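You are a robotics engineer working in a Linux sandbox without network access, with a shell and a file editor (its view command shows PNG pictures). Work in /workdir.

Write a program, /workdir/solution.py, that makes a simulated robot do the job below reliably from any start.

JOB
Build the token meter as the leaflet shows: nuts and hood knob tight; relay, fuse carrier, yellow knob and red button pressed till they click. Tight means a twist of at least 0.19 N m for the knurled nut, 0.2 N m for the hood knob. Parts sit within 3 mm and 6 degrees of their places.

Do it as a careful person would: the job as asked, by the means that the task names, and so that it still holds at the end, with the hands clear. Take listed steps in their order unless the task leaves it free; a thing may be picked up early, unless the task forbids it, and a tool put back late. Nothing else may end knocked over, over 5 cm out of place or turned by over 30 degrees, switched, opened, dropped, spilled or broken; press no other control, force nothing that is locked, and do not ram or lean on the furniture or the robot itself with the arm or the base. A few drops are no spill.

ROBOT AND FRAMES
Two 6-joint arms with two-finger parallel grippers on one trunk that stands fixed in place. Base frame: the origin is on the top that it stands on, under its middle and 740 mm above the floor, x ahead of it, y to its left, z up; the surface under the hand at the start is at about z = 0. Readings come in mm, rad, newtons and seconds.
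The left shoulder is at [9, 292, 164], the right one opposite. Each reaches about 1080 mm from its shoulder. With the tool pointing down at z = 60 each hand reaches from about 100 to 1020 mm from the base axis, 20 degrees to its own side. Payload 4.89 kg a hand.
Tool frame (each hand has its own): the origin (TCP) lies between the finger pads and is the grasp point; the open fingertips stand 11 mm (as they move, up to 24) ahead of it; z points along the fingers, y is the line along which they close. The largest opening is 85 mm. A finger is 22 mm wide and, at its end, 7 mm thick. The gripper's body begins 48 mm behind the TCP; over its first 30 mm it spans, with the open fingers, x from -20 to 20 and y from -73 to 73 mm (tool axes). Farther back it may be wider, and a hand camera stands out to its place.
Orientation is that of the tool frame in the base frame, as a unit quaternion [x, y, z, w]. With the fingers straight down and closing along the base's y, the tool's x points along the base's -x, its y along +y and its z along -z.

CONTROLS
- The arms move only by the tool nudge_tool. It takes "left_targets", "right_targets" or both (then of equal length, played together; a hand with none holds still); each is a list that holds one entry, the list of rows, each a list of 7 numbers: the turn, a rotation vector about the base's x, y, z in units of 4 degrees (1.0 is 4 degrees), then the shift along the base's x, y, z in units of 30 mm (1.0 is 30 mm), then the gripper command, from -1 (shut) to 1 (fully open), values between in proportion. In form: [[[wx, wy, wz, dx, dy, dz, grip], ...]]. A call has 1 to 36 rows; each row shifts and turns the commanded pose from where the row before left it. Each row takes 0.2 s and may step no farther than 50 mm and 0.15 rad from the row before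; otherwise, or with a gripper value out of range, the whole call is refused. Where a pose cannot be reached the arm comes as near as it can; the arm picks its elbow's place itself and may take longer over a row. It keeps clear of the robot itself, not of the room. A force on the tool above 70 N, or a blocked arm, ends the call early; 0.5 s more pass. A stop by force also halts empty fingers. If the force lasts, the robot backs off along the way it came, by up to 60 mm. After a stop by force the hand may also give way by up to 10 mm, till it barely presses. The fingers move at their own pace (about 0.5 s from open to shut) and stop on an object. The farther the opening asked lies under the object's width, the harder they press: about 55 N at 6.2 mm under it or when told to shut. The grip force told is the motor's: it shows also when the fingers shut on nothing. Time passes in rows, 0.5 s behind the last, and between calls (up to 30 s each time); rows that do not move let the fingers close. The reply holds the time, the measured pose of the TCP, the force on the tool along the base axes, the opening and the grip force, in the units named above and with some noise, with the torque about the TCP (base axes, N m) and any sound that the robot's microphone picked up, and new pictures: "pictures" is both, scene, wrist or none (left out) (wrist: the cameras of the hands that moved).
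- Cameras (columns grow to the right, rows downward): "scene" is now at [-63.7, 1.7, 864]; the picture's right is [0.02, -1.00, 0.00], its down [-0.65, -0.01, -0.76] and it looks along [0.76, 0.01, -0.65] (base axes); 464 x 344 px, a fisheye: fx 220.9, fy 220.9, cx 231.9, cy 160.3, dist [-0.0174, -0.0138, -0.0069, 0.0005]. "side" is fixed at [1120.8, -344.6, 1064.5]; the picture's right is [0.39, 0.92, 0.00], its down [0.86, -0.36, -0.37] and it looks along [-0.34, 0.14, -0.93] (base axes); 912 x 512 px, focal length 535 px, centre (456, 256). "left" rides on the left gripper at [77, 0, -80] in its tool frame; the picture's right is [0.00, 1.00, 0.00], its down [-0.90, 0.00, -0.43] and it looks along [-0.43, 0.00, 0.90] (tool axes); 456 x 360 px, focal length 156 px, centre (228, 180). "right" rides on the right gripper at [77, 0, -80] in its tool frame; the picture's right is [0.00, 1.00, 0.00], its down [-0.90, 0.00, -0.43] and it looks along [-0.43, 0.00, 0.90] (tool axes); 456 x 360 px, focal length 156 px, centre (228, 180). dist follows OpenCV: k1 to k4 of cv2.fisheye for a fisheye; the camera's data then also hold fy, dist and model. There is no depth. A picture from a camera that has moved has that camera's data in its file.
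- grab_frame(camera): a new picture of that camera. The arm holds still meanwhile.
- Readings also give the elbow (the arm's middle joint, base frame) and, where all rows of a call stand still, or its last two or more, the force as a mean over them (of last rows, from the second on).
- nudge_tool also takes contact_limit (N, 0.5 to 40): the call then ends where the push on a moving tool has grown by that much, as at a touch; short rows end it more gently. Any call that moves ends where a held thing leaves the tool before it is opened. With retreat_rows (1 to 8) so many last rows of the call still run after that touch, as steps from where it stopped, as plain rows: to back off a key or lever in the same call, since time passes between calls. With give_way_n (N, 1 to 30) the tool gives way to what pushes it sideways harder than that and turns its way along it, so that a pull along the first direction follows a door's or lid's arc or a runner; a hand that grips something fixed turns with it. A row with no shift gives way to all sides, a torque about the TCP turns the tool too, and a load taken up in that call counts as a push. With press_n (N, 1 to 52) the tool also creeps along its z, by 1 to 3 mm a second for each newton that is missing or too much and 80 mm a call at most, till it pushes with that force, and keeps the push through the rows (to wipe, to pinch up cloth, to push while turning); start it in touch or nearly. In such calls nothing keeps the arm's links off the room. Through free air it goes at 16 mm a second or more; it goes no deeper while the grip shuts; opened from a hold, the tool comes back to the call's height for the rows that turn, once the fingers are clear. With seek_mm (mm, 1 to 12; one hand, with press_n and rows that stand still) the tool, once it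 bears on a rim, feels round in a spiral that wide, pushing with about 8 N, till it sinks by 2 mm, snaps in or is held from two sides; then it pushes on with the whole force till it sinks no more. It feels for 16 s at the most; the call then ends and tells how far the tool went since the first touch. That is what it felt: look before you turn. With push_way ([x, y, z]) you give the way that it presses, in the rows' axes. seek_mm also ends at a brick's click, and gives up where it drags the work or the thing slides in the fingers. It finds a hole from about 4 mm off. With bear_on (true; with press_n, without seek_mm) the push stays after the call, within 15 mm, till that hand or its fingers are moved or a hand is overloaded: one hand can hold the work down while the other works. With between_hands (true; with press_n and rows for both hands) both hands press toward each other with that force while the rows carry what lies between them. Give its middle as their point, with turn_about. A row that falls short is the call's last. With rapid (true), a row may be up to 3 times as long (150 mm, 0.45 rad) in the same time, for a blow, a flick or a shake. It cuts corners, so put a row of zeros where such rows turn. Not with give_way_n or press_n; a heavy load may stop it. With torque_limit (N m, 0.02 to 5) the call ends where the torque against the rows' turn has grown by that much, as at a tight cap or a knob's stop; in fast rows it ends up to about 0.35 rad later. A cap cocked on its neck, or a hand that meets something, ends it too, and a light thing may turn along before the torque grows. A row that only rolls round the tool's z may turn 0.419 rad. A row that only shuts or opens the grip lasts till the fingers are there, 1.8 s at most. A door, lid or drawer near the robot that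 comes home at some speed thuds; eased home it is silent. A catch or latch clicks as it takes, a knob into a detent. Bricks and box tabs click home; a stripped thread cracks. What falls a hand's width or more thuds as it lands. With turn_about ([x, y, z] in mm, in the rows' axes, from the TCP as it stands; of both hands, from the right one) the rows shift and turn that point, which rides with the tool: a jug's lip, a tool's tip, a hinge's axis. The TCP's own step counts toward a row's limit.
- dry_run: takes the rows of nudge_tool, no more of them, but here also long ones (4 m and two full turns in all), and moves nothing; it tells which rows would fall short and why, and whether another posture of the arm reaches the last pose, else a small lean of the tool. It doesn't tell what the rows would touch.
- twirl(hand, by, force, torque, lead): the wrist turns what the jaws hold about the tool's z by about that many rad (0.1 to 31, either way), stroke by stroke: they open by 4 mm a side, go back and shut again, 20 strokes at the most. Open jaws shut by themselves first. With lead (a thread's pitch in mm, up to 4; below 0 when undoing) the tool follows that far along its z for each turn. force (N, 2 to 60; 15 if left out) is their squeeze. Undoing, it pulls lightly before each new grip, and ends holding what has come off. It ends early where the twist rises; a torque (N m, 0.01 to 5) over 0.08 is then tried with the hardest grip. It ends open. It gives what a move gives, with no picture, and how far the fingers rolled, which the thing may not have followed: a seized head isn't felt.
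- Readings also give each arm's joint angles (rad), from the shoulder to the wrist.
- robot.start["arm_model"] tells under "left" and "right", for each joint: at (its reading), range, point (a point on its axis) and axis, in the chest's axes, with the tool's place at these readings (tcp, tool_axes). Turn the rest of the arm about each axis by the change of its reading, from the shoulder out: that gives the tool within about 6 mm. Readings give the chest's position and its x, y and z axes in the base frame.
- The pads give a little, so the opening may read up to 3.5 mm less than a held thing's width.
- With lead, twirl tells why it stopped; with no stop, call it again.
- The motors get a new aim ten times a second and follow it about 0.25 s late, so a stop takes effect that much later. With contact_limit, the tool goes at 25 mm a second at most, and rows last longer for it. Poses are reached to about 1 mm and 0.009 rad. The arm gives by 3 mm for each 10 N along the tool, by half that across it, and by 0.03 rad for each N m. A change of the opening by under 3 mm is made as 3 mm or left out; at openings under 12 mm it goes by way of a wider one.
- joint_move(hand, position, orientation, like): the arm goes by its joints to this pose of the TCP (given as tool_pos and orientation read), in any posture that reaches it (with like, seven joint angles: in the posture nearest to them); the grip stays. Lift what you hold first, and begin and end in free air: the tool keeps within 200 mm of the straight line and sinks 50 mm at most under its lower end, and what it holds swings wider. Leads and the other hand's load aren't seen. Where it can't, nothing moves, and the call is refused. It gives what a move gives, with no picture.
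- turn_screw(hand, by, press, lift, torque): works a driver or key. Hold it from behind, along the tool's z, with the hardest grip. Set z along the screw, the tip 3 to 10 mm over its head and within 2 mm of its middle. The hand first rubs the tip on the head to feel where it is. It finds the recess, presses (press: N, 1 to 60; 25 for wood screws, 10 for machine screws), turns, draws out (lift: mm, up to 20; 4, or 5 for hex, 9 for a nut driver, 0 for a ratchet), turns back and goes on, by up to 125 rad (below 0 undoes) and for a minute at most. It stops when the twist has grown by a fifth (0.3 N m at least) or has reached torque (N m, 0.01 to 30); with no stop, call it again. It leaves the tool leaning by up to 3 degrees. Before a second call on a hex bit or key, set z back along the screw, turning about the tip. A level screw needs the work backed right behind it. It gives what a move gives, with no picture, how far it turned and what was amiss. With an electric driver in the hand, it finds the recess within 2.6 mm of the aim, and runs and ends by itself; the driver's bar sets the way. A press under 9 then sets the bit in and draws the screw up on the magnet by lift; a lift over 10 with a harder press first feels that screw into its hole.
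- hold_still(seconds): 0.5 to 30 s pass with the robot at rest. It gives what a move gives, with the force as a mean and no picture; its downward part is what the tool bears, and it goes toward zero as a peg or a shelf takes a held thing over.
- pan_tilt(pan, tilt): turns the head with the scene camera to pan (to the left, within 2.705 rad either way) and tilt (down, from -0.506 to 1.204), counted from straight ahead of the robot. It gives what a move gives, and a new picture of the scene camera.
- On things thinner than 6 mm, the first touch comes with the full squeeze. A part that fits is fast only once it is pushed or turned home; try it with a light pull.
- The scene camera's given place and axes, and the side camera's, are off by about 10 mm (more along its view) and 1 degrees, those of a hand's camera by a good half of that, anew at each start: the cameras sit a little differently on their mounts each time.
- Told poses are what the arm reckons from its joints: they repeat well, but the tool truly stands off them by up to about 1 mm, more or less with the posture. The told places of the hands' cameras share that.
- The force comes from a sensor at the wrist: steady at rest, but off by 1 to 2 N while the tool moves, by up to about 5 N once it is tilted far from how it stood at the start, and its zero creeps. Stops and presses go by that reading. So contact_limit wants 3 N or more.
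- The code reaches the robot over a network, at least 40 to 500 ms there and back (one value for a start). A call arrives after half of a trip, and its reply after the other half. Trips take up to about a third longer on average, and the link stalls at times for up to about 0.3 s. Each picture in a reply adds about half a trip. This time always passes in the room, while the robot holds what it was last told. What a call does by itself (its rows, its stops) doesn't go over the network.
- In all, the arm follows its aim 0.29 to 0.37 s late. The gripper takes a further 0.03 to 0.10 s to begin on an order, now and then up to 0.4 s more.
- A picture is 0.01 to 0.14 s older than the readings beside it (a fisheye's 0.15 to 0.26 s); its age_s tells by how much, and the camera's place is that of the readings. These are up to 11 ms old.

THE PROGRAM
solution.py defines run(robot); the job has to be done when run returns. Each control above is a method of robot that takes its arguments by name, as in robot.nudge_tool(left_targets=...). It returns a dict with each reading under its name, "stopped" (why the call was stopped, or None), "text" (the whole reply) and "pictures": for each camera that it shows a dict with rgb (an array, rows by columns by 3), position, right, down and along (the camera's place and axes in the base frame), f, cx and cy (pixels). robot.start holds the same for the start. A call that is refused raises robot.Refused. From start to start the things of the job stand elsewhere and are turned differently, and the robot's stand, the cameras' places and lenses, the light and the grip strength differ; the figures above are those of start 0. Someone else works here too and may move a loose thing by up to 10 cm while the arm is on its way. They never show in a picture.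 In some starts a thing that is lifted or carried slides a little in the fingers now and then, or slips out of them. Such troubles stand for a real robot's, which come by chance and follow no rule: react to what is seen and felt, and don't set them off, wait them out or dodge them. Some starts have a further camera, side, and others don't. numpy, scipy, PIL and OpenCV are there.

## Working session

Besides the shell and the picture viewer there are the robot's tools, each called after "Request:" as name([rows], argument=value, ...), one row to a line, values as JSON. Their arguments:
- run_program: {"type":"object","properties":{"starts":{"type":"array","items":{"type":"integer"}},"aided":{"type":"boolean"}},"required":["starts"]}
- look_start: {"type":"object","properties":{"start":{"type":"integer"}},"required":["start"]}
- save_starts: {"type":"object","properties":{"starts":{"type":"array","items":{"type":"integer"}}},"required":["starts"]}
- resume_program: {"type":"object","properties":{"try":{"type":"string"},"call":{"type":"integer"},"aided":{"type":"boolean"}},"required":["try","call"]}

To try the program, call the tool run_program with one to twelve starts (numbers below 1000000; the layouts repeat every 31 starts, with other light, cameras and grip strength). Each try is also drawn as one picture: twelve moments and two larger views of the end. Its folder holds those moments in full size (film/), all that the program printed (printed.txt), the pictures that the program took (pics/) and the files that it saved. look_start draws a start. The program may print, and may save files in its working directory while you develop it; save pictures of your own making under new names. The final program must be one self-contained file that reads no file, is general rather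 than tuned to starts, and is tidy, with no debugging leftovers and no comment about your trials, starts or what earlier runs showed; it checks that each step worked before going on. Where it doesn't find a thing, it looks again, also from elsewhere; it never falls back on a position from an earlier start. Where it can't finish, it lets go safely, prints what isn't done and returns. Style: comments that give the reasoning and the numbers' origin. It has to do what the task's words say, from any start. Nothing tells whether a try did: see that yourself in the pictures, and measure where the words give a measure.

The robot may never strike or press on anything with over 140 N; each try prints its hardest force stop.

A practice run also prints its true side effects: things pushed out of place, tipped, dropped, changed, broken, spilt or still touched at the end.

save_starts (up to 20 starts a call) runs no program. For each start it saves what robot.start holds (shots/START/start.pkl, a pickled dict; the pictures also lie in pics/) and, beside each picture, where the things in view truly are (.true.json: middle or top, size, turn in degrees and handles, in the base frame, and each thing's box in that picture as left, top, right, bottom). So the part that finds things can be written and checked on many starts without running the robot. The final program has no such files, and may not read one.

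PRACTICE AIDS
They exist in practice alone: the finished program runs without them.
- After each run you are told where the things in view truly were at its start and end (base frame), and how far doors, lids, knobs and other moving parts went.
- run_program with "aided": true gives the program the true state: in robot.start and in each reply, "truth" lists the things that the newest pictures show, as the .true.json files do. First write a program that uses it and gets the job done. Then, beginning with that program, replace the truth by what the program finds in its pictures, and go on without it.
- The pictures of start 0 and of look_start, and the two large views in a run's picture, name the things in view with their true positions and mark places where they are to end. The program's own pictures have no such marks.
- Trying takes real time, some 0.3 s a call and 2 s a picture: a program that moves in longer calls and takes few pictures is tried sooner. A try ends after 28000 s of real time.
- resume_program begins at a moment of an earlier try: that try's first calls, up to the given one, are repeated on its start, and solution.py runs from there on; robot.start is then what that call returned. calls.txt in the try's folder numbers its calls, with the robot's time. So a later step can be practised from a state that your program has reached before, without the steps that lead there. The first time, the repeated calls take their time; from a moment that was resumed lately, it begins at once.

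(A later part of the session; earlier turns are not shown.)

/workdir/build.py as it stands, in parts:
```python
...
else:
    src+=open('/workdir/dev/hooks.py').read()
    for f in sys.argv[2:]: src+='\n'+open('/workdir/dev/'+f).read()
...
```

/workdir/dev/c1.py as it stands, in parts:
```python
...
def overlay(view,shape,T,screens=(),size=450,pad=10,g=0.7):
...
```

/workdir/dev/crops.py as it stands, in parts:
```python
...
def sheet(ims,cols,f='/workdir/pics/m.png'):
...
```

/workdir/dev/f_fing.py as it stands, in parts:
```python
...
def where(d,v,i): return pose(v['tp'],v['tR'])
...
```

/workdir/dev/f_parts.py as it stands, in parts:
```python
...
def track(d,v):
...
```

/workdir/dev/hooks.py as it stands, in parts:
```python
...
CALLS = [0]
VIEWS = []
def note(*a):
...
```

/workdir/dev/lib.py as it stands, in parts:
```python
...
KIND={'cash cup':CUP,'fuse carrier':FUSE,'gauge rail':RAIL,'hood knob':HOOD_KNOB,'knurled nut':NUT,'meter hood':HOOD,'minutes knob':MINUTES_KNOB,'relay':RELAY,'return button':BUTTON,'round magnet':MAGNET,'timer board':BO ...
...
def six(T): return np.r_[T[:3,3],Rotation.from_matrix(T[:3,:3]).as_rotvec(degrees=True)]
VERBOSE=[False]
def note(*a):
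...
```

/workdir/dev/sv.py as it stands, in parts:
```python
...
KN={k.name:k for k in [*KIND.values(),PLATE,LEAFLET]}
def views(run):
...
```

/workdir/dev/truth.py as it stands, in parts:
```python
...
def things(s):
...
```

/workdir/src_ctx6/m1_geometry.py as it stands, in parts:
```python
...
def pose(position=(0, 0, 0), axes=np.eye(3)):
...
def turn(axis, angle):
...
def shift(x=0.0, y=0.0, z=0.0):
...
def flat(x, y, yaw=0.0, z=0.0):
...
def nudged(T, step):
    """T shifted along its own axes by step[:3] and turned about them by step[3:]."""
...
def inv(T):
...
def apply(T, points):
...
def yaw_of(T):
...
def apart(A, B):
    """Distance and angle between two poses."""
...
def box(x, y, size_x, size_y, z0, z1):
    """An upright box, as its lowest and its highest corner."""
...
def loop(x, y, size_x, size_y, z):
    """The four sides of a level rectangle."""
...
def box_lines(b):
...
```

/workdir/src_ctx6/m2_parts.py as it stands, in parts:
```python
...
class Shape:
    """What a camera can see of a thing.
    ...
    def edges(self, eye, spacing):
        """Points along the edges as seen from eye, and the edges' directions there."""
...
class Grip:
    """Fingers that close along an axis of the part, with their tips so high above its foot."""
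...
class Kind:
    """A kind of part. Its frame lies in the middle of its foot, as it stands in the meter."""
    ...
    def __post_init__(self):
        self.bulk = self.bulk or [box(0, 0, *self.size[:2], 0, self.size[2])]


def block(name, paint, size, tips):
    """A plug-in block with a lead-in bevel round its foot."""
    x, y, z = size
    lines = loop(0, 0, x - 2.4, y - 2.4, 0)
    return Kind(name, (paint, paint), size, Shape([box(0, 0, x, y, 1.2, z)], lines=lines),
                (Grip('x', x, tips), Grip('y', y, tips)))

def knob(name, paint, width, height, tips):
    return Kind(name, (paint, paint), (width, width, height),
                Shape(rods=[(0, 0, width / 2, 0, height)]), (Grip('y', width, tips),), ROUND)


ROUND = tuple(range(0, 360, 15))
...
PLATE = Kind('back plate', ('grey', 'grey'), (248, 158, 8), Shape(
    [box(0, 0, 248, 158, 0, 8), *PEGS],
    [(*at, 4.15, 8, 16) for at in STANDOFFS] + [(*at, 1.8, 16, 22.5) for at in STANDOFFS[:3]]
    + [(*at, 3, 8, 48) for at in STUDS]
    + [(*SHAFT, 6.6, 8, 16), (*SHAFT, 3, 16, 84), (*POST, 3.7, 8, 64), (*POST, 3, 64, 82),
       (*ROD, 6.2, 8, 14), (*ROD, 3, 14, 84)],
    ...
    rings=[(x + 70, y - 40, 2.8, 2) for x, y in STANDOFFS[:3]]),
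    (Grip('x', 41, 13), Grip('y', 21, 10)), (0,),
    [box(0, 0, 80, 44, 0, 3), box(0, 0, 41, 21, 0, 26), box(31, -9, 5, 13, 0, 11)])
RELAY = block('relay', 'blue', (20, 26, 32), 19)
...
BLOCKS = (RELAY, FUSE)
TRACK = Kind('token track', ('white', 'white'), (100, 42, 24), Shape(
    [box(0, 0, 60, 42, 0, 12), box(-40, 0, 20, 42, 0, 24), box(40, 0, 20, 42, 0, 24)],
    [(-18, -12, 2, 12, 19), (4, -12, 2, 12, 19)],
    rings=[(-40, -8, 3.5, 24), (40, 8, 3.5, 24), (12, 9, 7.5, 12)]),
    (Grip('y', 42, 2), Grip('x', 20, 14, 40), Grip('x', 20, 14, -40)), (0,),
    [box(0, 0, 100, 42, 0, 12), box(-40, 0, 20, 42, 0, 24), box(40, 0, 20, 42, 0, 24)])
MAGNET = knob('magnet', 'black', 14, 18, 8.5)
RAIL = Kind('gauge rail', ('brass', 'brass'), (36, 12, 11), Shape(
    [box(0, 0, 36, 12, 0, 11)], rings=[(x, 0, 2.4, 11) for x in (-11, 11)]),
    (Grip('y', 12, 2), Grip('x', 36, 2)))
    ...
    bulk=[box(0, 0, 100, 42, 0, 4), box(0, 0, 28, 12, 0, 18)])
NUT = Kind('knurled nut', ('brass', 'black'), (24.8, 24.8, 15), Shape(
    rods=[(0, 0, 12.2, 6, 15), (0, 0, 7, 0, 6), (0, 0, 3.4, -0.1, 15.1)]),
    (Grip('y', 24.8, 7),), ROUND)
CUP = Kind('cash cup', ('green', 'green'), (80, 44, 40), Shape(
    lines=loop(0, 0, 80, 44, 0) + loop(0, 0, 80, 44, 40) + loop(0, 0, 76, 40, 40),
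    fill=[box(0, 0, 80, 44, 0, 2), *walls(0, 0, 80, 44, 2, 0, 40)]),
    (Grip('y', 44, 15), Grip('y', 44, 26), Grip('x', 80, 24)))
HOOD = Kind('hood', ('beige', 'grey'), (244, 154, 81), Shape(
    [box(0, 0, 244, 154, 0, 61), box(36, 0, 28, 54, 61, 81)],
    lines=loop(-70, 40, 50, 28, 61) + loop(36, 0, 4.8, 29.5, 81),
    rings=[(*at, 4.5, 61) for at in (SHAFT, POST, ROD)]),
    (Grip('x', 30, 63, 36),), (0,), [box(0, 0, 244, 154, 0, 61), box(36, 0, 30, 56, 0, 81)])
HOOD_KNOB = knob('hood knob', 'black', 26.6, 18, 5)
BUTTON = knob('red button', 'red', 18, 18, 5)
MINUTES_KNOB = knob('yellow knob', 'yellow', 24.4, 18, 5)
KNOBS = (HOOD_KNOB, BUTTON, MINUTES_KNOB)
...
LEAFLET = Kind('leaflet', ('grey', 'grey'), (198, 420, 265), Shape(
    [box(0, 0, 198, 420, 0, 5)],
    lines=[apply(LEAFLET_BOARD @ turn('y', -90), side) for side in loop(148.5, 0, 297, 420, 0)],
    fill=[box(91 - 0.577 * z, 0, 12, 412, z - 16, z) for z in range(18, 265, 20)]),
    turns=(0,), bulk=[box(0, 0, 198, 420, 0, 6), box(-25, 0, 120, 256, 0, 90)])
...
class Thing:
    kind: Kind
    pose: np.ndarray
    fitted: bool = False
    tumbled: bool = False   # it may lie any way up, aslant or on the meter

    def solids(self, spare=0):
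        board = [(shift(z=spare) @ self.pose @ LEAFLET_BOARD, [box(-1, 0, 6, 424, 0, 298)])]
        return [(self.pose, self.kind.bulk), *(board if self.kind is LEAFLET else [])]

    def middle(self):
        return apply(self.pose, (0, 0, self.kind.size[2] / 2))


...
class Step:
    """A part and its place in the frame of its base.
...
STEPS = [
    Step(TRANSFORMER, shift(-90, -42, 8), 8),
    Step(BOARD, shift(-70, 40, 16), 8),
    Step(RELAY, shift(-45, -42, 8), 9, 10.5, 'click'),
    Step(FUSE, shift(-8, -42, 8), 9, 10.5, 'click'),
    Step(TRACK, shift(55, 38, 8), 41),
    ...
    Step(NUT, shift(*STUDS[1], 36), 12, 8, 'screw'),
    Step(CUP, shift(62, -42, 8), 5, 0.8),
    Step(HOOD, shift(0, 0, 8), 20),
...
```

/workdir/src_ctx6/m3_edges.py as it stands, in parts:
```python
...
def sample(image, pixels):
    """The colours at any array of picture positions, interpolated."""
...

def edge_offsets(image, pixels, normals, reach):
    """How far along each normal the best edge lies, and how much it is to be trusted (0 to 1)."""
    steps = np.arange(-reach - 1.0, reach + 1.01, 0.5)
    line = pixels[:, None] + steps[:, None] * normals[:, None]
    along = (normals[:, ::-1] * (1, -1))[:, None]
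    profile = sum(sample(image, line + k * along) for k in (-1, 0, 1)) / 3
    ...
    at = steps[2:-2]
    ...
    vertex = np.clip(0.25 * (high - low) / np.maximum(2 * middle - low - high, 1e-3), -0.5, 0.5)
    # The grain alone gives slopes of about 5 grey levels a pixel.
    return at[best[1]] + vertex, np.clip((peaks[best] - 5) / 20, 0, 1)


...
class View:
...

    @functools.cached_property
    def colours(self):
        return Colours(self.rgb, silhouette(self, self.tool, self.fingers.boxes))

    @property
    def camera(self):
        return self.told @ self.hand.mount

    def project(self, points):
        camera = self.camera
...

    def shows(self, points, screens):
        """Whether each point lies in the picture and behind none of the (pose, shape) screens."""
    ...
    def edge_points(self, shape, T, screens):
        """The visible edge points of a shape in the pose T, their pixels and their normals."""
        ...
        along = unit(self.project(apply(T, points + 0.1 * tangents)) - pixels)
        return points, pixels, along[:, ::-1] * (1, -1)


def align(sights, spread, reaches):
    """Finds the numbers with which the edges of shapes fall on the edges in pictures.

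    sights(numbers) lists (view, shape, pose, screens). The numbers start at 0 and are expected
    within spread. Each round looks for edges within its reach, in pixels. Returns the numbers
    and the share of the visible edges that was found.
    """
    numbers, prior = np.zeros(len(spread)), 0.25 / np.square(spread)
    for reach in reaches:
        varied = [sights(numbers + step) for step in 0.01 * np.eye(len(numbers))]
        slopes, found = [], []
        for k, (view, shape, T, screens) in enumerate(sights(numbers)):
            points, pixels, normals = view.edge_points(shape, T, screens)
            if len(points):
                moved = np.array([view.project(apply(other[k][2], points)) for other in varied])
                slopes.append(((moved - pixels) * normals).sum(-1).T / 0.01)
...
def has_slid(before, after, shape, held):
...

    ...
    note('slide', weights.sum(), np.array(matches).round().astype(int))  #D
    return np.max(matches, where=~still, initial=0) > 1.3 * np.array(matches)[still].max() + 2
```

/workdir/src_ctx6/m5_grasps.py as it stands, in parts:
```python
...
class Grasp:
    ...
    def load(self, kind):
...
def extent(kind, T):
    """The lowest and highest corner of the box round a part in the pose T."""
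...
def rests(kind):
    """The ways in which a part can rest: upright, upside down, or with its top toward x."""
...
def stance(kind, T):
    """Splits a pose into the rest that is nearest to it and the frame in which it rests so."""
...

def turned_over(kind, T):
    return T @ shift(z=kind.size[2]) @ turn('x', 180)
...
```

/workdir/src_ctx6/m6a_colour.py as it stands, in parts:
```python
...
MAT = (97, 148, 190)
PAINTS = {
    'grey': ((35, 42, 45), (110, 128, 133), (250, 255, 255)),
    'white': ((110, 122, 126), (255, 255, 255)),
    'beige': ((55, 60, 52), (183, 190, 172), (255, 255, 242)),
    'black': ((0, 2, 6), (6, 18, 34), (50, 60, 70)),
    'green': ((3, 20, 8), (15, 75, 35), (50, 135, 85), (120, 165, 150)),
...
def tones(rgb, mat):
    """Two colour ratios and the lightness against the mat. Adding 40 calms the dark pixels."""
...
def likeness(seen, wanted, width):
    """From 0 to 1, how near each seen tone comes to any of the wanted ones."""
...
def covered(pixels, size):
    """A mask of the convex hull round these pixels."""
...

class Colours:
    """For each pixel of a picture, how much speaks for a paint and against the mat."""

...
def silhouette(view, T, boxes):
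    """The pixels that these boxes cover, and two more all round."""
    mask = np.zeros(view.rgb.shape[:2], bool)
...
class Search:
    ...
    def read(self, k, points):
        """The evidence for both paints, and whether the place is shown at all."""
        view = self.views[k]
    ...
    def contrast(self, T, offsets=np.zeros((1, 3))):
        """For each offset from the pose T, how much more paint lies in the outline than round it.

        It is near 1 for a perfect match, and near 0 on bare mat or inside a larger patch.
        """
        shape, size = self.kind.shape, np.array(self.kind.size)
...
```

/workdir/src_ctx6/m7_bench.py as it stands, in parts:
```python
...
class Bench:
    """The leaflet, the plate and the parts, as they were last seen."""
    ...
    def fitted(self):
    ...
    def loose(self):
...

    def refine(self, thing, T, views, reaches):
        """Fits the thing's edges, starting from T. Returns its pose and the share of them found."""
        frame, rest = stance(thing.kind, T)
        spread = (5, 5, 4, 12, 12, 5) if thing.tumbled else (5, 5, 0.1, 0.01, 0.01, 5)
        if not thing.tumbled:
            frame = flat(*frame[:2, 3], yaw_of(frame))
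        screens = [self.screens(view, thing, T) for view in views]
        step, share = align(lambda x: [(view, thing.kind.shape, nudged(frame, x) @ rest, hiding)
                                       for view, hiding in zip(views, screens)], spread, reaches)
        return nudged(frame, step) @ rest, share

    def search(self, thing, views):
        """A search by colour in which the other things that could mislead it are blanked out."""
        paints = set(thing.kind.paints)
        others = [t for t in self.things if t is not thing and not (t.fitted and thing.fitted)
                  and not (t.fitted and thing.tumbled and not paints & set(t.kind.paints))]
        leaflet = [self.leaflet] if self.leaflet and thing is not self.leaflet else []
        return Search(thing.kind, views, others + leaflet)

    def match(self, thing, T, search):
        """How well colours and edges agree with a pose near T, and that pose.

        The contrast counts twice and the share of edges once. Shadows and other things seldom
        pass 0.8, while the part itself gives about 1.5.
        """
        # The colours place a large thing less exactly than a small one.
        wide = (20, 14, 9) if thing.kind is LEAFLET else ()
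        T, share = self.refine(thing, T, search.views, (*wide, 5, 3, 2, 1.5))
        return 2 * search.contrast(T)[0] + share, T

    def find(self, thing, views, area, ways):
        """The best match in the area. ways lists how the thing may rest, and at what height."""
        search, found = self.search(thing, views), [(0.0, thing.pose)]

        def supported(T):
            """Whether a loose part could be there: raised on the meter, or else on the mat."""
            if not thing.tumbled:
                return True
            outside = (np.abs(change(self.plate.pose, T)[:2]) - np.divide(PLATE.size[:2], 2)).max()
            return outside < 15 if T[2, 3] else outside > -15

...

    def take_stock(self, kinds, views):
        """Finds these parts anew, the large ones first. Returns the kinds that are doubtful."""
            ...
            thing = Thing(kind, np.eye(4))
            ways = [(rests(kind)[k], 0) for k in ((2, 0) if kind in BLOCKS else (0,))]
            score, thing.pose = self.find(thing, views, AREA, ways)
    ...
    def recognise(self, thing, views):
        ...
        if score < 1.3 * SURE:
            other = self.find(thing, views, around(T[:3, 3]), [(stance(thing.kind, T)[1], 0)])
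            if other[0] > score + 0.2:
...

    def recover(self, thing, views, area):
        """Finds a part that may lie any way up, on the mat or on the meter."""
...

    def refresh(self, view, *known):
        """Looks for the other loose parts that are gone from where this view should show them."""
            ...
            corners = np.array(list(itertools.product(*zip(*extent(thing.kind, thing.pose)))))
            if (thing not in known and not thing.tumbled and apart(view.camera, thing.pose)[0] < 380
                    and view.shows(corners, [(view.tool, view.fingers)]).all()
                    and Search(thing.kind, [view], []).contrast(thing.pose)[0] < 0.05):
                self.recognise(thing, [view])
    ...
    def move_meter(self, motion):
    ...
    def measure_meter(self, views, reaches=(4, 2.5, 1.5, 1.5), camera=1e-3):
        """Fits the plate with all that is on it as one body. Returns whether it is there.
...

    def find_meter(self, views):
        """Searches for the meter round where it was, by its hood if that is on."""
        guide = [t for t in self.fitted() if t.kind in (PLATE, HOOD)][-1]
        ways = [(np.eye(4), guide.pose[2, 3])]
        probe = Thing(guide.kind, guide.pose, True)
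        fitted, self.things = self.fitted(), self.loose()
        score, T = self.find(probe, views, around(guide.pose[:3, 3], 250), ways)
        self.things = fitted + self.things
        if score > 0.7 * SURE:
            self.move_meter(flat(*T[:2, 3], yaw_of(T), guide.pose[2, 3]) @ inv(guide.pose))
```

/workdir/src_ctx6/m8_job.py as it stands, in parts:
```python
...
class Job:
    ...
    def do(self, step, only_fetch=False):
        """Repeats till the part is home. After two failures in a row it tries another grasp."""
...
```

```bash
cd /workdir
python3 - <<'E'
import re
def sub(f,a,b,n=1):
    s=open(f).read(); assert s.count(a)>=1,(f,a); open(f,'w').write(s.replace(a,b) if n==0 else s.replace(a,b,n))
f='src/m2_parts.py'
sub(f,'''        self.bulk = self.bulk or [box(0, 0, *self.size[:2], 0, self.size[2])]
''','''        self.bulk = self.bulk or [box(0, 0, *self.size[:2], 0, self.size[2])]

    def coats(self):
        """Each paint with boxes round the solids that wear it."""
        rods = [box(x, y, 2 * r, 2 * r, *ends) for x, y, r, *ends in self.shape.rods]
        solids = [*self.shape.boxes, *rods]
        return zip(self.paints, (solids[:1], solids[1:]))
''')
sub(f,'''def knob(name, paint, width, height, tips):
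    return Kind(name, (paint, paint), (width, width, height),
                Shape(rods=[(0, 0, width / 2, 0, height)]), (Grip('y', width, tips),), ROUND)
''','''def knob(name, paint, width, tips=5, holes=((0, 0, 3.4, 0),)):
    """A round part, 18 mm high, with a hole for its shaft underneath."""
    shape = Shape(rods=[(0, 0, width / 2, 0, 18)], rings=holes)
    return Kind(name, (paint, paint), (width, width, 18), shape, (Grip('y', width, tips),), ROUND)
''')
sub(f,"knob('magnet', 'black', 14, 18, 8.5)","knob('magnet', 'black', 14, 8.5, ())")
sub(f,"26.6, 18, 5)","26.6)"); sub(f,"'red', 18, 18, 5)","'red', 18)"); sub(f,"24.4, 18, 5)","24.4)")
sub(f,"(Grip('x', 41, 13), Grip('y', 21, 10))","(Grip('x', 42, 13), Grip('y', 21, 10))")
sub(f,"[box(0, 0, 80, 44, 0, 3), box(0, 0, 41, 21, 0, 26)","[box(0, 0, 80, 44, 0, 3), box(0, 0, 42, 21, 0, 26)")
sub(f,"rings=[(x, 0, 2.4, 11) for x in (-11, 11)]","rings=[(x, 0, 2.4, z) for x in (-11, 11) for z in (0, 11)]")
sub(f,'''NUT = Kind('knurled nut', ('brass', 'black'), (24.8, 24.8, 15), Shape(
    rods=[(0, 0, 12.2, 6, 15), (0, 0, 7, 0, 6), (0, 0, 3.4, -0.1, 15.1)]),''','''NUT = Kind('knurled nut', ('black', 'brass'), (24.8, 24.8, 15), Shape(
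    rods=[(0, 0, 3.4, -0.1, 15.1), (0, 0, 12.2, 6, 15), (0, 0, 7, 0, 6)]),''')
sub(f,'''    lines=loop(0, 0, 80, 44, 0) + loop(0, 0, 80, 44, 40) + loop(0, 0, 76, 40, 40),''','''    lines=box_lines(box(0, 0, 80, 44, 0, 40)) + loop(0, 0, 76, 40, 40),''')
sub(f,"    tumbled: bool = False   # it may lie any way up, aslant or on the meter","    lost: bool = False   # it may lie any way up, somewhere near that pose")
sub(f,"Step(CUP, shift(62, -42, 8), 5, 0.8)","Step(CUP, shift(62, -42, 8), 5, 2)")

f='src/m3_edges.py'
sub(f,'''        return points, pixels, along[:, ::-1] * (1, -1)
''','''        return points, pixels, along[:, ::-1] * (1, -1)

    def stray_edges(self, shape, T, screens):
        """The length of the edges that cross the shape's plain faces, and that of its own."""
        own = self.edge_points(shape, T, ())[1].astype(int)
        if len(own) < 3:
            return np.zeros(2)
        plain = np.ones(self.rgb.shape[:2], np.uint8)
        plain[own[:, 1], own[:, 0]] = 0
        plain = (cv2.distanceTransform(plain, cv2.DIST_L2, 3) > 2.5) & covered(own, plain.shape)
        pixels, camera = np.argwhere(plain)[:, ::-1] + 0.5, inv(T) @ self.camera
        rays = np.c_[(pixels - self.centre) / self.focal, np.ones(len(pixels))] @ camera[:3, :3].T
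        depths = shape.depths(camera[:3, 3], rays).min(1, keepdims=True)
        hit = np.isfinite(depths[:, 0])
        shown = self.shows(apply(T, camera[:3, 3] + rays[hit] * depths[hit]), screens)
        # An edge is some 3 pixels wide, and the shape's own points lie 2 pixels apart.
        return np.array([self.sharpness[plain][hit][shown].sum() / 3, 2 * len(own)])
''')
sub(f,'''    @property
    def camera(self):''','''    @functools.cached_property
    def sharpness(self):
        slopes = np.dstack([cv2.Sobel(self.rgb, -1, *way) / 8 for way in ((1, 0), (0, 1))])
        return trust_in(np.linalg.norm(slopes, axis=-1))

    @property
    def camera(self):''')
sub(f,'''    # The grain alone gives slopes of about 5 grey levels a pixel.
    return at[best[1]] + vertex, np.clip((peaks[best] - 5) / 20, 0, 1)
''','''    return at[best[1]] + vertex, trust_in(peaks[best])
''')
sub(f,'''def edge_offsets(image, pixels, normals, reach):
    """How far along each normal the best edge lies, and how much it is to be trusted (0 to 1)."""''','''def trust_in(slopes):
    """From 0 to 1, how surely these are edges. The grain gives about 5 grey levels a pixel."""
    return np.clip((slopes - 5) / 20, 0, 1)


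def edge_offsets(image, pixels, normals, reach):
    """How far along each normal the best edge lies, and how much it is to be trusted."""''')
sub(f,'''    return np.max(matches, where=~still, initial=0) > 1.3 * np.array(matches)[still].max() + 2
''','''    # Other light and another background alone leave half of the edges or more where they were.
    stayed = np.array(matches)[still].max()
    return stayed < 0.4 * weights.sum() or max(matches) > 1.3 * stayed + 2
''')
E
cat > /tmp/new6a.py <<'E'
class Colours:
    """For each pixel of a picture, how much speaks for a paint and against the mat."""

    def __init__(self, rgb, fingers):
        # Glare and shade change the mat's colour, but smoothly, while things have sharp outlines.
        logs = np.log(cv2.GaussianBlur(rgb, (0, 0), 1.2) + 40)
        slope = np.hypot(cv2.Sobel(logs, -1, 1, 0), cv2.Sobel(logs, -1, 0, 1)).max(-1) / 8
        blueness = logs[..., 2:] - logs[..., :2]
        blue = (blueness > (0.12, 0.04)).all(-1) & (blueness[..., 0] < 0.9) & (rgb[..., 2] > 50)
        smooth = np.uint8(blue & (slope < 0.02) & ~fingers)
        patches = cv2.connectedComponents(smooth, connectivity=4)[1]
        areas = np.r_[0, np.bincount(patches.ravel())[1:]]
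        self.bare = (areas > max(0.1 * areas.max(), 300))[patches]
        self.table, mat = np.ones(self.bare.shape, bool), np.float32(MAT)
        if self.bare.any():
            self.table = covered(np.argwhere(self.bare)[:, ::-1], self.bare.shape)
            mat = np.median(rgb[self.bare], 0)
        local = mat
        weights = np.float32(self.bare)
        for size in ((81, 81), (25, 25)):
            local = ((cv2.blur(rgb * weights[..., None], size) + 0.03 * local)
                     / (cv2.blur(weights, size)[..., None] + 0.03))
        self.tones = tones(cv2.GaussianBlur(rgb, (3, 3), 0.6), mat)
        shades = (tones(local * shade, mat) for shade in (0.5, 0.65, 0.8, 1, 1.1))
        self.mat = likeness(self.tones, shades, 0.08)
        self.fingers, self.known = fingers, {}

    def like(self, marks):
        """How near each pixel comes to the scale that runs through these colours."""
        if marks not in self.known:
            scale = np.vstack([np.linspace(a, b, 6) for a, b in zip(marks, marks[1:])])
            self.known[marks] = likeness(self.tones, tones(scale, MAT).T, 0.14)
        return self.known[marks]

    def evidence(self, paint, rival):
        """From -1 to 1. rival tells how well each pixel is explained by something else."""
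        like = self.like(PAINTS[paint])
        found = like - rival - 0.3 * (1 - like) * (1 - rival)
        return np.where(self.bare, np.minimum(found, -0.5), found)


def silhouette(view, T, boxes):
    """The pixels that these boxes cover, and two more all round."""
    mask = np.zeros(view.rgb.shape[:2], bool)
    for b in boxes:
        ends = np.array(box_lines(b))
        points = apply(T, np.linspace(ends[:, 0], ends[:, 1], 12).reshape(-1, 3))
        points = points[apply(inv(view.camera), points)[:, 2] > 5]
        if len(points):
            mask |= covered(view.project(points), mask.shape)
    return cv2.dilate(np.uint8(mask), np.ones((5, 5), np.uint8)) > 0


class Search:
    """Looks for one kind of thing in some views.

    The blanked things are left out of the pictures. On the backdrop's things, which the part may
    lie against, only what differs from their own paint counts.
    """

    def __init__(self, kind, views, blanked=(), backdrop=()):
        self.kind, self.views, self.images = kind, views, []
        for view in views:
            colours = view.colours
            shown, rival = colours.table.copy(), colours.mat
            for thing in backdrop:
                for paint, boxes in thing.kind.coats():
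                    there = silhouette(view, thing.pose, boxes)
                    # Without its glare the plate can be told from the white track.
                    marks = PAINTS[paint][:2 if kind is TRACK else None]
                    shown, rival = shown | there, np.maximum(rival, there * colours.like(marks))
            shown &= ~colours.fingers
            for T, boxes in (solid for thing in blanked for solid in thing.solids()):
                shown &= ~silhouette(view, T, boxes)
            layers = [shown * colours.evidence(paint, rival) for paint in kind.paints]
            self.images.append(np.float32(np.dstack([*layers, shown])))

    def read(self, k, points):
        """The evidence for both paints, and whether the place is shown at all."""
        view = self.views[k]
        pixels = view.project(points)
        inside = (np.abs(pixels - view.centre) < view.centre).all(-1, keepdims=True)
        return sample(self.images[k], pixels) * inside

    def leads(self, area, heights):
        """Points at these heights where the paints gather in all views, the strongest first."""
        ticks = (np.arange(*ends, 4.0) for ends in area)
        grid = np.stack(np.meshgrid(*ticks, heights), -1)
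        read = sum(np.stack([layers[..., :2].max(-1), layers[..., 2]])
                   for layers in (self.read(k, grid) for k in range(len(self.views))))
        width = np.ptp(self.kind.shape.edges(np.zeros(3), 5)[0], axis=0)[:2].mean()
        found = cv2.GaussianBlur(np.maximum(read[0] / (read[1] + 0.5), 0), (0, 0), width / 16)
        grid, found = grid.reshape(-1, 3), found.ravel()
        while found.max() > 0.02:
            place = grid[found.argmax()]
            yield place
            found[np.linalg.norm((grid - place)[:, :2], axis=1) < width / 2 + 18] = 0

    def contrast(self, T, offsets=np.zeros((1, 3))):
        """For each offset from the pose T, how much more paint lies in the outline than round it.

        It is near 1 for a perfect match, and near 0 on bare mat or inside a larger patch.
        """
        shape, size = self.kind.shape, np.array(self.kind.size)
        middle, rim = size * (0, 0, 0.5), 2.5 + 0.04 * size.max()
        radius = np.linalg.norm(size) / 2 + rim
        grid = np.mgrid[-radius:radius:0.6 * rim, -radius:radius:0.6 * rim].reshape(2, -1).T
        sums = np.zeros((2, 2, len(offsets)))
        for k, view in enumerate(self.views):
            eye = apply(inv(T), view.camera[:3, 3])
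            across = np.linalg.svd([middle - eye])[2][1:]
            rays = middle - eye + grid @ across
            inner, outer = shape.depths(eye, rays), shape.depths(eye, rays, rim)
            hit = np.isfinite(inner.min(1))
            near = np.isfinite(outer.min(1)) & ~hit
            for j, (depths, chosen) in enumerate(((inner, hit), (outer, near))):
                depths = depths[chosen]
                points = apply(T, eye + rays[chosen] * depths.min(1, keepdims=True))
                read = self.read(k, points + offsets[:, None])
                paint = np.where(depths.argmin(1) > 0, read[..., 1], read[..., 0])
                sums[j] += np.array([paint.sum(1), read[..., 2].sum(1)]) / max(len(points), 1)
        # What is hardly shown must not score high.
        inside, around = sums[:, 0] / (sums[:, 1] + 0.25)
        return (inside - around) / 2

    def improve(self, frame, rest, turns, *ticks):
        """The best contrast among these turns and shifts of the frame, and that frame."""
        offsets = np.array(list(itertools.product(*ticks)))
        scores = np.array([self.contrast(frame @ spin @ rest, offsets) for spin in turns])
        i, j = np.unravel_index(scores.argmax(), scores.shape)
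        return scores[i, j], shift(*offsets[j]) @ frame @ turns[i]

    def level_poses(self, area, rests):
        """The poses in which the part matches best if it rests in one of these ways."""
        kind, rough = self.kind, []
        ticks = np.linspace(-1, 1, 7) * (0.25 * max(kind.size) + 4)
        for rest in rests:
            yaws = range(0, 360 // (len(kind.turns) if abs(rest[2, 2]) > 0.7 else 1), 15)
            low, high = (corner[2] for corner in extent(kind, rest))
            for lead in itertools.islice(self.leads(area, [0.4 * low + 0.6 * high]), 6):
                turns = [turn('z', yaw) for yaw in yaws]
                rough.append((*self.improve(flat(*lead[:2]), rest, turns, ticks, ticks, [0]), rest))
        for _, frame, rest in sorted(rough, key=lambda found: -found[0])[:2 + len(rests)]:
            for scale in (2, 4, 8):
                turns = [turn('z', yaw / scale) for yaw in range(-24, 25, 12)]
                frame = self.improve(frame, rest, turns, ticks / scale, ticks / scale, [0])[1]
            yield frame @ rest

    def free_poses(self, point):
        """For each way up, the poses near the point in which the part matches best."""
        kind = self.kind
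        span = 0.15 * max(kind.size) + 4
        wide, near = (np.linspace(-span, span, count) for count in (5, 3))
        for tilt, spin in itertools.product(range(0, 31 if kind is HOOD else 181, 30), range(0, 360, 45)):
            if spin >= 360 / len(kind.turns) or spin and tilt in (0, 180):
                continue
            rest = turn('y', tilt) @ turn('z', spin) @ shift(z=-kind.size[2] / 2)
            # The colours alone hardly tell a half turn; the edges do.
            for half in (0, 180):
                turns = [turn('z', half + yaw) for yaw in range(0, 180, 15)]
                frame = self.improve(shift(*point), rest, turns, wide, wide, wide)[1]
                for scale in (3, 4, 8, 12):
                    turns = [turn(axis, angle / scale) for axis in 'xyz' for angle in (-40, 40)]
                    score, frame = self.improve(frame, rest, [np.eye(4), *turns], *[near / scale] * 3)
                yield score, frame @ rest
E
python3 - <<'E'
s=open('/workdir/src/m6a_colour.py').read()
open('/workdir/src/m6a_colour.py','w').write(s[:s.index('class Colours:')]+open('/tmp/new6a.py').read())
E
```

```text
(no output)
```

```bash
cd /workdir && python3 - <<'E'
def sub(f,a,b):
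    s=open(f).read(); assert s.count(a)==1,(f,a,s.count(a)); open(f,'w').write(s.replace(a,b))
def between(f,a,b,new):
    s=open(f).read(); i=s.index(a); j=s.index(b,i) if b else len(s); open(f,'w').write(s[:i]+new+s[j:])
f='src/m7_bench.py'
between(f,'    def refine(self','    def take_stock','''    def refine(self, thing, T, views, reaches):
        """Fits the thing's edges, starting from T. Returns its pose and the share of them found."""
        frame, rest = stance(thing.kind, T)
        if lies_flat(thing.kind, T):
            frame, spread = flat(*frame[:2, 3], yaw_of(frame)), (5, 5, 0.1, 0.01, 0.01, 5)
        else:
            spread = (5, 5, 4, 12, 12, 12)
        screens = [self.screens(view, thing, T) for view in views]
        step, share = align(lambda x: [(view, thing.kind.shape, nudged(frame, x) @ rest, hiding)
                                       for view, hiding in zip(views, screens)], spread, reaches)
        return nudged(frame, step) @ rest, share

    def search(self, thing, views):
        """A search by colour in which the other things cannot be taken for this one."""
        others = [t for t in self.things if t is not thing]
        backdrop = [t for t in others if thing.lost and t.kind is not thing.kind]
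        leaflet = [self.leaflet] if self.leaflet else []
        return Search(thing.kind, views, [t for t in others + leaflet if t not in backdrop], backdrop)

    def match(self, thing, T, search):
        """How well colours and edges agree with a pose near T, and that pose.

        The contrast counts twice and the share of edges once. Shadows and other things seldom
        pass 0.8, while the part itself gives about 1.5.
        """
        # The colours place a large thing less exactly than a small one.
        wide = (20, 14, 9) if thing.kind is LEAFLET else ()
        T, share = self.refine(thing, T, search.views, (*wide, 5, 3, 2, 1.5))
        return 2 * search.contrast(T)[0] + share, T

    def find(self, thing, views, area, ways):
        """The best match in the area for a thing that rests in one of these ways."""
        search, found = self.search(thing, views), [(0.0, thing.pose)]
        for T in search.level_poses(area, ways):
            frame, rest = stance(thing.kind, T)
            # The colours alone hardly tell a quarter or half turn; the edges do.
            yaws = (0, 90) if thing.kind in BLOCKS else (0,) if 180 in thing.kind.turns else (0, 180)
            for yaw in yaws:
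                found.append(self.match(thing, frame @ turn('z', yaw) @ rest, search))
        note('find', thing.kind.name, sorted(round(f[0], 2) for f in found)[::-1][:4], six(max(found, key=lambda match: match[0])[1]))  #D
        return max(found, key=lambda match: match[0])

''')
sub(f,"ways = [(rests(kind)[k], 0) for k in ((2, 0) if kind in BLOCKS else (0,))]","ways = [rests(kind)[k] for k in ((2, 0) if kind in BLOCKS else (0,))]")
sub(f,"[(stance(thing.kind, T)[1], 0)])","[stance(thing.kind, T)[1]])")
between(f,'    def recover(self','    def refresh','''    def traces(self, thing, views, area):
        """Points at which a lost part may be, on the mat or on other things."""
        heights = np.arange(4, 100, 8) + thing.kind.size[2] / 4
        return self.search(thing, views).leads(area, heights)

    def identify(self, thing, views, point):
        """Finds from close views how a lost part lies round the point. Returns score and pose.

        A part's outline is often much the same another way up. What tells is whether the edges
        inside it are there, and no others.
        """
        kind, search, found = thing.kind, self.search(thing, views), []
        rough = sorted(search.free_poses(point), key=lambda match: -match[0])
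        for _, T in [match for match in rough if match[0] > rough[0][0] - 0.15][:30]:
            score, T = self.match(thing, self.refine(thing, T, views, (6, 4, 3))[0], search)
            stray, own = sum(view.stray_edges(kind.shape, T, self.screens(view, thing, T))
                             for view in views)
            found.append((score - stray / (own + 20), T))
            DETAIL.append((found[-1][0], T, score, stray / (own + 20), search.contrast(T)[0], _))  #D
        score, T = max(found, key=lambda match: match[0])
        # Where the two ends look alike, the part is taken to point as it did.
        if kind in (*BLOCKS, MAGNET, RAIL) and T[:3, 2] @ thing.pose[:3, 2] < 0:
            T = turned_over(kind, T)
        if kind.turns == ROUND and abs(T[2, 2]) < 0.99:
            # Any roll will do for a round part; with this one its y axis lies level.
            T = T @ turn('z', math.degrees(math.atan2(-T[2, 1], -T[2, 0])))
        note('identify', kind.name, score, six(stance(kind, T)[0]), stance(kind, T)[1][2, :3])  #D
        return score, T

''')
sub(f,"not thing.tumbled and apart(view.camera","not thing.lost and apart(view.camera")
sub(f,"Search(thing.kind, [view], [])","Search(thing.kind, [view])")
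between(f,'    def find_meter',None,'''    def find_meter(self, views):
        """Searches for the meter round where it was, by its hood if that is on."""
        guide = [t for t in self.fitted() if t.kind in (PLATE, HOOD)][-1]
        everything, self.things = self.things, self.loose()
        height = guide.pose[2, 3]
        T = self.find(guide, views, around(guide.pose[:3, 3], 250), [shift(z=height)])[1]
        self.things, motion = everything, flat(*T[:2, 3], yaw_of(T), height) @ inv(guide.pose)
        self.move_meter(motion)
        if not self.measure_meter(views, (9, 6, 4, 3, 2, 1.5)):
            self.move_meter(inv(motion))
''')
f='src/m5_grasps.py'
sub(f,'''def turned_over(kind, T):''','''def lies_flat(kind, T):
    """Whether a part in that pose rests on the mat, as nearly as pictures can tell."""
    frame = stance(kind, T)[0]
    return abs(frame[2, 3]) < 2.5 and frame[2, 2] > math.cos(math.radians(7))


def turned_over(kind, T):''')
sub('dev/hooks.py','VIEWS = []','VIEWS = []; DETAIL = []')
sub('dev/lib.py','VERBOSE=[False]','VERBOSE=[False]; DETAIL=[]')
E
cat > dev/id1.py <<'E'
# offline identify on recorded far views: id1.py RUN STEP KIND calls...
from sv import *
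def states(run):
    f=open(f'/workdir/runs/{run}/state.pkl','rb'); S={}
    while True:
        try: s=pickle.load(f); S[s['k']]=s
        except EOFError: return S
def bench_of(st):
    b=Bench(); b.things=[Thing(KN[n],T,fi) for n,T,fi,u in st['things']]; b.plate=next(t for t in b.things if t.kind is PLATE); b.leaflet=Thing(LEAFLET,st['leaflet']); return b
def show(kind,n=6):
    seen=[]
    for sc,T,m,stray,c,c0 in sorted(DETAIL,key=lambda d:-d[0]):
        mid=apply(T,(0,0,kind.size[2]/2)); up=T[2,:3] if kind.turns!=ROUND else np.array([np.hypot(*T[2,:2]),0,T[2,2]])
        key=np.r_[np.abs(up[:2]),up[2]]
        if any(np.abs(key-k).max()<.2 and np.linalg.norm(mid-p)<3 and abs(T[:3,0 if kind.turns!=ROUND else 2]@a)>.9 for k,p,a in seen): continue
        seen.append((key,mid,T[:3,0 if kind.turns!=ROUND else 2]))
        print(f'     {sc:.2f} contrast {c:.2f} ({c0:.2f}) share {m-2*c:.2f} stray {stray:.2f}',mid.round(1),'up',up,'flat' if lies_flat(kind,T) else '')
        if len(seen)==n: break
    DETAIL.clear()
if __name__=='__main__':
  CASES=[('020_start103',8,(404,406,407,409)),('020_start106',10,(660,662)),('020_start108',6,(349,351)),('020_start108',6,(855,857)),('020_start106',1,(71,73)),('020_start105',0,(44,45,46,47,48,49,50,51,52,53))]
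  ims=[]
  for run,k,calls in [CASES[int(a)] for a in sys.argv[1:]]:
    b=bench_of(states(run)[k]); kind=STEPS[k].kind
    V=[v for v in views(run) if v.d['call'] in calls and v.d['tag'] in('high','around')][:4]
    cands=[t for t in b.loose() if t.kind is kind]; th=min(cands,key=lambda t:apart(t.pose,V[0].d['pose'])[0]); th.lost=True
    t0=time.time(); L=list(itertools.islice(b.traces(th,V,around(V[0].d['pose'][:3,3],250)),3)); print(run,kind.name,len(V),L,round(time.time()-t0,1))
    for p in L[:2]:
        t0=time.time(); sc,T=b.identify(th,V,p); print('  ',p,round(sc,2),round(time.time()-t0,1),'s'); show(kind,4)
        if p is L[0]: ims+=[overlay(v,kind.shape,T,[(v.tool,v.fingers)],240,10) for v in V[:3]]
  sheet(ims,6)
E
cd dev; export OMP_NUM_THREADS=1 OPENBLAS_NUM_THREADS=1; grep -E "recover|high" ../runs/020_start10[56]/log.txt | head; python3 id1.py 0 1 2 3
```

```text
../runs/020_start105/log.txt:[52] recover transformer 1.2 [ 804.45 -259.36   13.17   -9.12  -15.25   70.24] [0. 0. 1.]
../runs/020_start106/log.txt:[73] recover timer board 1.11 [ 717.31 -253.54   -8.89   -1.62   -0.38    0.31] [ 0. -1.  0.]
../runs/020_start106/log.txt:[79] recover timer board 1.09 [ 717.64 -252.66  -13.29   -5.57   -0.19    0.44] [0. 1. 0.]
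../runs/020_start106/log.txt:[89] recover timer board 1.01 [ 717.62 -256.31  -13.19  -11.3     0.03    1.64] [0. 1. 0.]
../runs/020_start106/log.txt:[92] recover timer board 1.74 [ 726.38 -415.7     0.82   -2.17    0.05   -6.53] [0. 0. 1.]
../runs/020_start106/log.txt:[662] recover cash cup 1.49 [ 791.35 -333.54   -0.91    1.23    0.09   88.79] [0. 1. 0.]
020_start103 knurled nut 4 [array([840.14, -22.25,   7.75]), array([ 824.14, -190.25,    7.75]), array([668.14, 249.75,  87.75])] 0.6
   [840.14 -22.25   7.75] 1.81 5.2 s
     1.81 contrast 0.52 (0.54) share 0.80 stray 0.04 [836.3 -23.2   8.8] up [0.6 0.  0.8] 
     1.77 contrast 0.52 (0.53) share 0.74 stray 0.01 [836.2 -19.8  13.7] up [ 0.56  0.   -0.83] 
     1.71 contrast 0.53 (0.53) share 0.66 stray 0.00 [836.1 -22.1  14.5] up [ 0.27  0.   -0.96] 
     1.63 contrast 0.51 (0.53) share 0.70 stray 0.09 [837.6 -22.1   8.8] up [0.61 0.   0.79] 
   [ 824.14 -190.25    7.75] 0.66 4.5 s
     0.66 contrast 0.10 (0.13) share 0.47 stray 0.00 [ 821.7 -194.4    4.3] up [0.13 0.   0.99] 
     0.54 contrast 0.07 (0.13) share 0.40 stray 0.00 [ 820.8 -189.    11. ] up [0.9  0.   0.43] 
     0.53 contrast 0.12 (0.13) share 0.29 stray 0.00 [ 822.6 -197.2   14.1] up [ 0.33  0.   -0.94] 
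     0.53 contrast 0.05 (0.13) share 0.44 stray 0.00 [ 830.5 -188.4    8.4] up [0.41 0.   0.91] 
020_start106 cash cup 3 [array([ 813.66, -327.5 ,   14.  ]), array([ 765.66, -315.5 ,   22.  ]), array([ 777.66, -363.5 ,   30.  ])] 0.4
   [ 813.66 -327.5    14.  ] 1.29 31.5 s
     1.29 contrast 0.48 (0.55) share 0.50 stray 0.17 [ 791.1 -332.    16.3] up [ 0.05 -0.02  1.  ] 
     1.24 contrast 0.50 (0.54) share 0.43 stray 0.18 [ 792.5 -331.5   19.3] up [-0.02  0.09  1.  ] flat
     1.15 contrast 0.45 (0.52) share 0.62 stray 0.37 [ 791.7 -332.6   17.2] up [-0.01  1.   -0.02] 
     1.03 contrast 0.44 (0.54) share 0.57 stray 0.41 [ 793.6 -331.4   15.8] up [ 0.02  0.11 -0.99] 
   [ 765.66 -315.5    22.  ] 1.3 30.0 s
     1.30 contrast 0.48 (0.54) share 0.51 stray 0.17 [ 791.1 -332.    16.3] up [ 0.05 -0.02  1.  ] 
     1.11 contrast 0.44 (0.53) share 0.42 stray 0.18 [ 792.7 -329.3   19.2] up [-0.01  0.21  0.98] 
     1.05 contrast 0.39 (0.53) share 0.59 stray 0.31 [ 794.2 -332.7   16.6] up [-0.02  1.    0.01] 
     1.03 contrast 0.44 (0.54) share 0.56 stray 0.41 [ 793.5 -331.5   15.8] up [ 0.02  0.11 -0.99] 
020_start108 gauge rail 3 [array([ 834.15, -329.24,    6.75]), array([ 858.15, -349.24,    6.75])] 0.4
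   [ 834.15 -329.24    6.75] 1.93 9.8 s
     1.93 contrast 0.58 (0.59) share 0.78 stray 0.01 [ 838.6 -332.5    6.3] up [-0.    1.   -0.04] flat
     1.80 contrast 0.58 (0.59) share 0.65 stray 0.01 [ 838.9 -332.7    6.6] up [-0.01 -0.08  1.  ] flat
     1.79 contrast 0.57 (0.59) share 0.66 stray 0.01 [ 838.6 -332.7    5.5] up [-0. -0. -1.] flat
   [ 858.15 -349.24    6.75] 1.88 9.9 s
     1.88 contrast 0.58 (0.52) share 0.73 stray 0.01 [ 838.7 -332.5    6.2] up [0.01 1.   0.05] flat
     1.84 contrast 0.58 (0.50) share 0.68 stray 0.01 [ 838.7 -332.7    6.7] up [ 0.01 -0.05 -1.  ] flat
     1.84 contrast 0.59 (0.52) share 0.67 stray 0.01 [ 838.7 -332.7    6.7] up [-0.    0.06  1.  ] flat
020_start108 gauge rail 3 [array([747.24, -97.48,  22.75]), array([ 767.24, -309.48,   14.75]), array([ 779.24, -341.48,    6.75])] 0.4
   [747.24 -97.48  22.75] 2.0 10.0 s
     2.00 contrast 0.56 (0.58) share 0.88 stray 0.00 [ 746.7 -101.2   25. ] up [-0.   -0.02 -1.  ] 
     2.00 contrast 0.56 (0.58) share 0.89 stray 0.00 [ 746.5 -101.1   25. ] up [0.01 0.03 1.  ] 
     1.85 contrast 0.56 (0.58) share 0.82 stray 0.09 [ 746.3 -101.1   25. ] up [ 0.    1.   -0.05] 
     1.74 contrast 0.56 (0.58) share 0.70 stray 0.08 [ 746.  -102.1   28.1] up [ 0.41  0.91 -0.03] 
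   [ 767.24 -309.48   14.75] 1.06 8.4 s
     1.06 contrast 0.20 (0.34) share 0.67 stray 0.00 [ 776.4 -330.7    3.4] up [-0.35  0.94 -0.04] 
     1.04 contrast 0.20 (0.34) share 0.64 stray 0.00 [ 776.  -331.9    1.5] up [-0.3   0.04  0.95] 
     1.01 contrast 0.28 (0.33) share 0.44 stray 0.00 [ 768.5 -330.3   -2.4] up [-0.47  0.01 -0.88] 
     0.98 contrast 0.19 (0.33) share 0.61 stray 0.00 [ 776.2 -327.7    5.7] up [0.38 0.92 0.06] 
```

```bash
cd /workdir && grep -n "tumbled\|recover" src/*.py | cut -c1-140; sed -n '/def traces/,/def refresh/p' src/m7_bench.py
```

```text
src/m5_grasps.py:156:        self.tumbled = thing.tumbled
src/m5_grasps.py:194:        for grasp, end in self.fits if upright(rest) and not self.tumbled else ():
src/m8_job.py:148:                found = bool(views) and not thing.tumbled and bench.recognise(thing, views)
src/m8_job.py:152:                    found = (not thing.tumbled and bench.recognise(thing, views)
src/m8_job.py:153:                             or bench.recover(thing, views, around(at)))
src/m8_job.py:164:                if bench.recover(thing, views, AREA):
src/m8_job.py:174:        views = views if thing.tumbled else []
src/m8_job.py:194:        if not -4.5 < hand.gap - grasp.width < (7 if thing.tumbled else 2.5):
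src/m8_job.py:208:            thing.pose, thing.tumbled = hand.tool @ hand.load[0][0], True
src/m8_job.py:222:        thing.pose, thing.tumbled = spot, False
src/m8_job.py:335:        thing.pose, thing.tumbled = end, True
src/m8_job.py:402:                    thing.pose, thing.tumbled = hand.tool @ hand.load[0][0], True
    def traces(self, thing, views, area):
        """Points at which a lost part may be, on the mat or on other things."""
        heights = np.arange(4, 100, 8) + thing.kind.size[2] / 4
        return self.search(thing, views).leads(area, heights)

    def identify(self, thing, views, point):
        """Finds from close views how a lost part lies round the point. Returns score and pose.

        A part's outline is often much the same another way up. What tells is whether the edges
        inside it are there, and no others.
        """
        kind, search, found = thing.kind, self.search(thing, views), []
        rough = sorted(search.free_poses(point), key=lambda match: -match[0])
        for _, T in [match for match in rough if match[0] > rough[0][0] - 0.15][:30]:
            score, T = self.match(thing, self.refine(thing, T, views, (6, 4, 3))[0], search)
            stray, own = sum(view.stray_edges(kind.shape, T, self.screens(view, thing, T))
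                             for view in views)
            found.append((score - stray / (own + 20), T))
            DETAIL.append((found[-1][0], T, score, stray / (own + 20), search.contrast(T)[0], _))  #D
        score, T = max(found, key=lambda match: match[0])
        # Where the two ends look alike, the part is taken to point as it did.
        if kind in (*BLOCKS, MAGNET, RAIL) and T[:3, 2] @ thing.pose[:3, 2] < 0:
            T = turned_over(kind, T)
        if kind.turns == ROUND and abs(T[2, 2]) < 0.99:
            # Any roll will do for a round part; with this one its y axis lies level.
            T = T @ turn('z', math.degrees(math.atan2(-T[2, 1], -T[2, 0])))
        note('identify', kind.name, score, six(stance(kind, T)[0]), stance(kind, T)[1][2, :3])  #D
        return score, T

    def refresh(self, view, *known):
```

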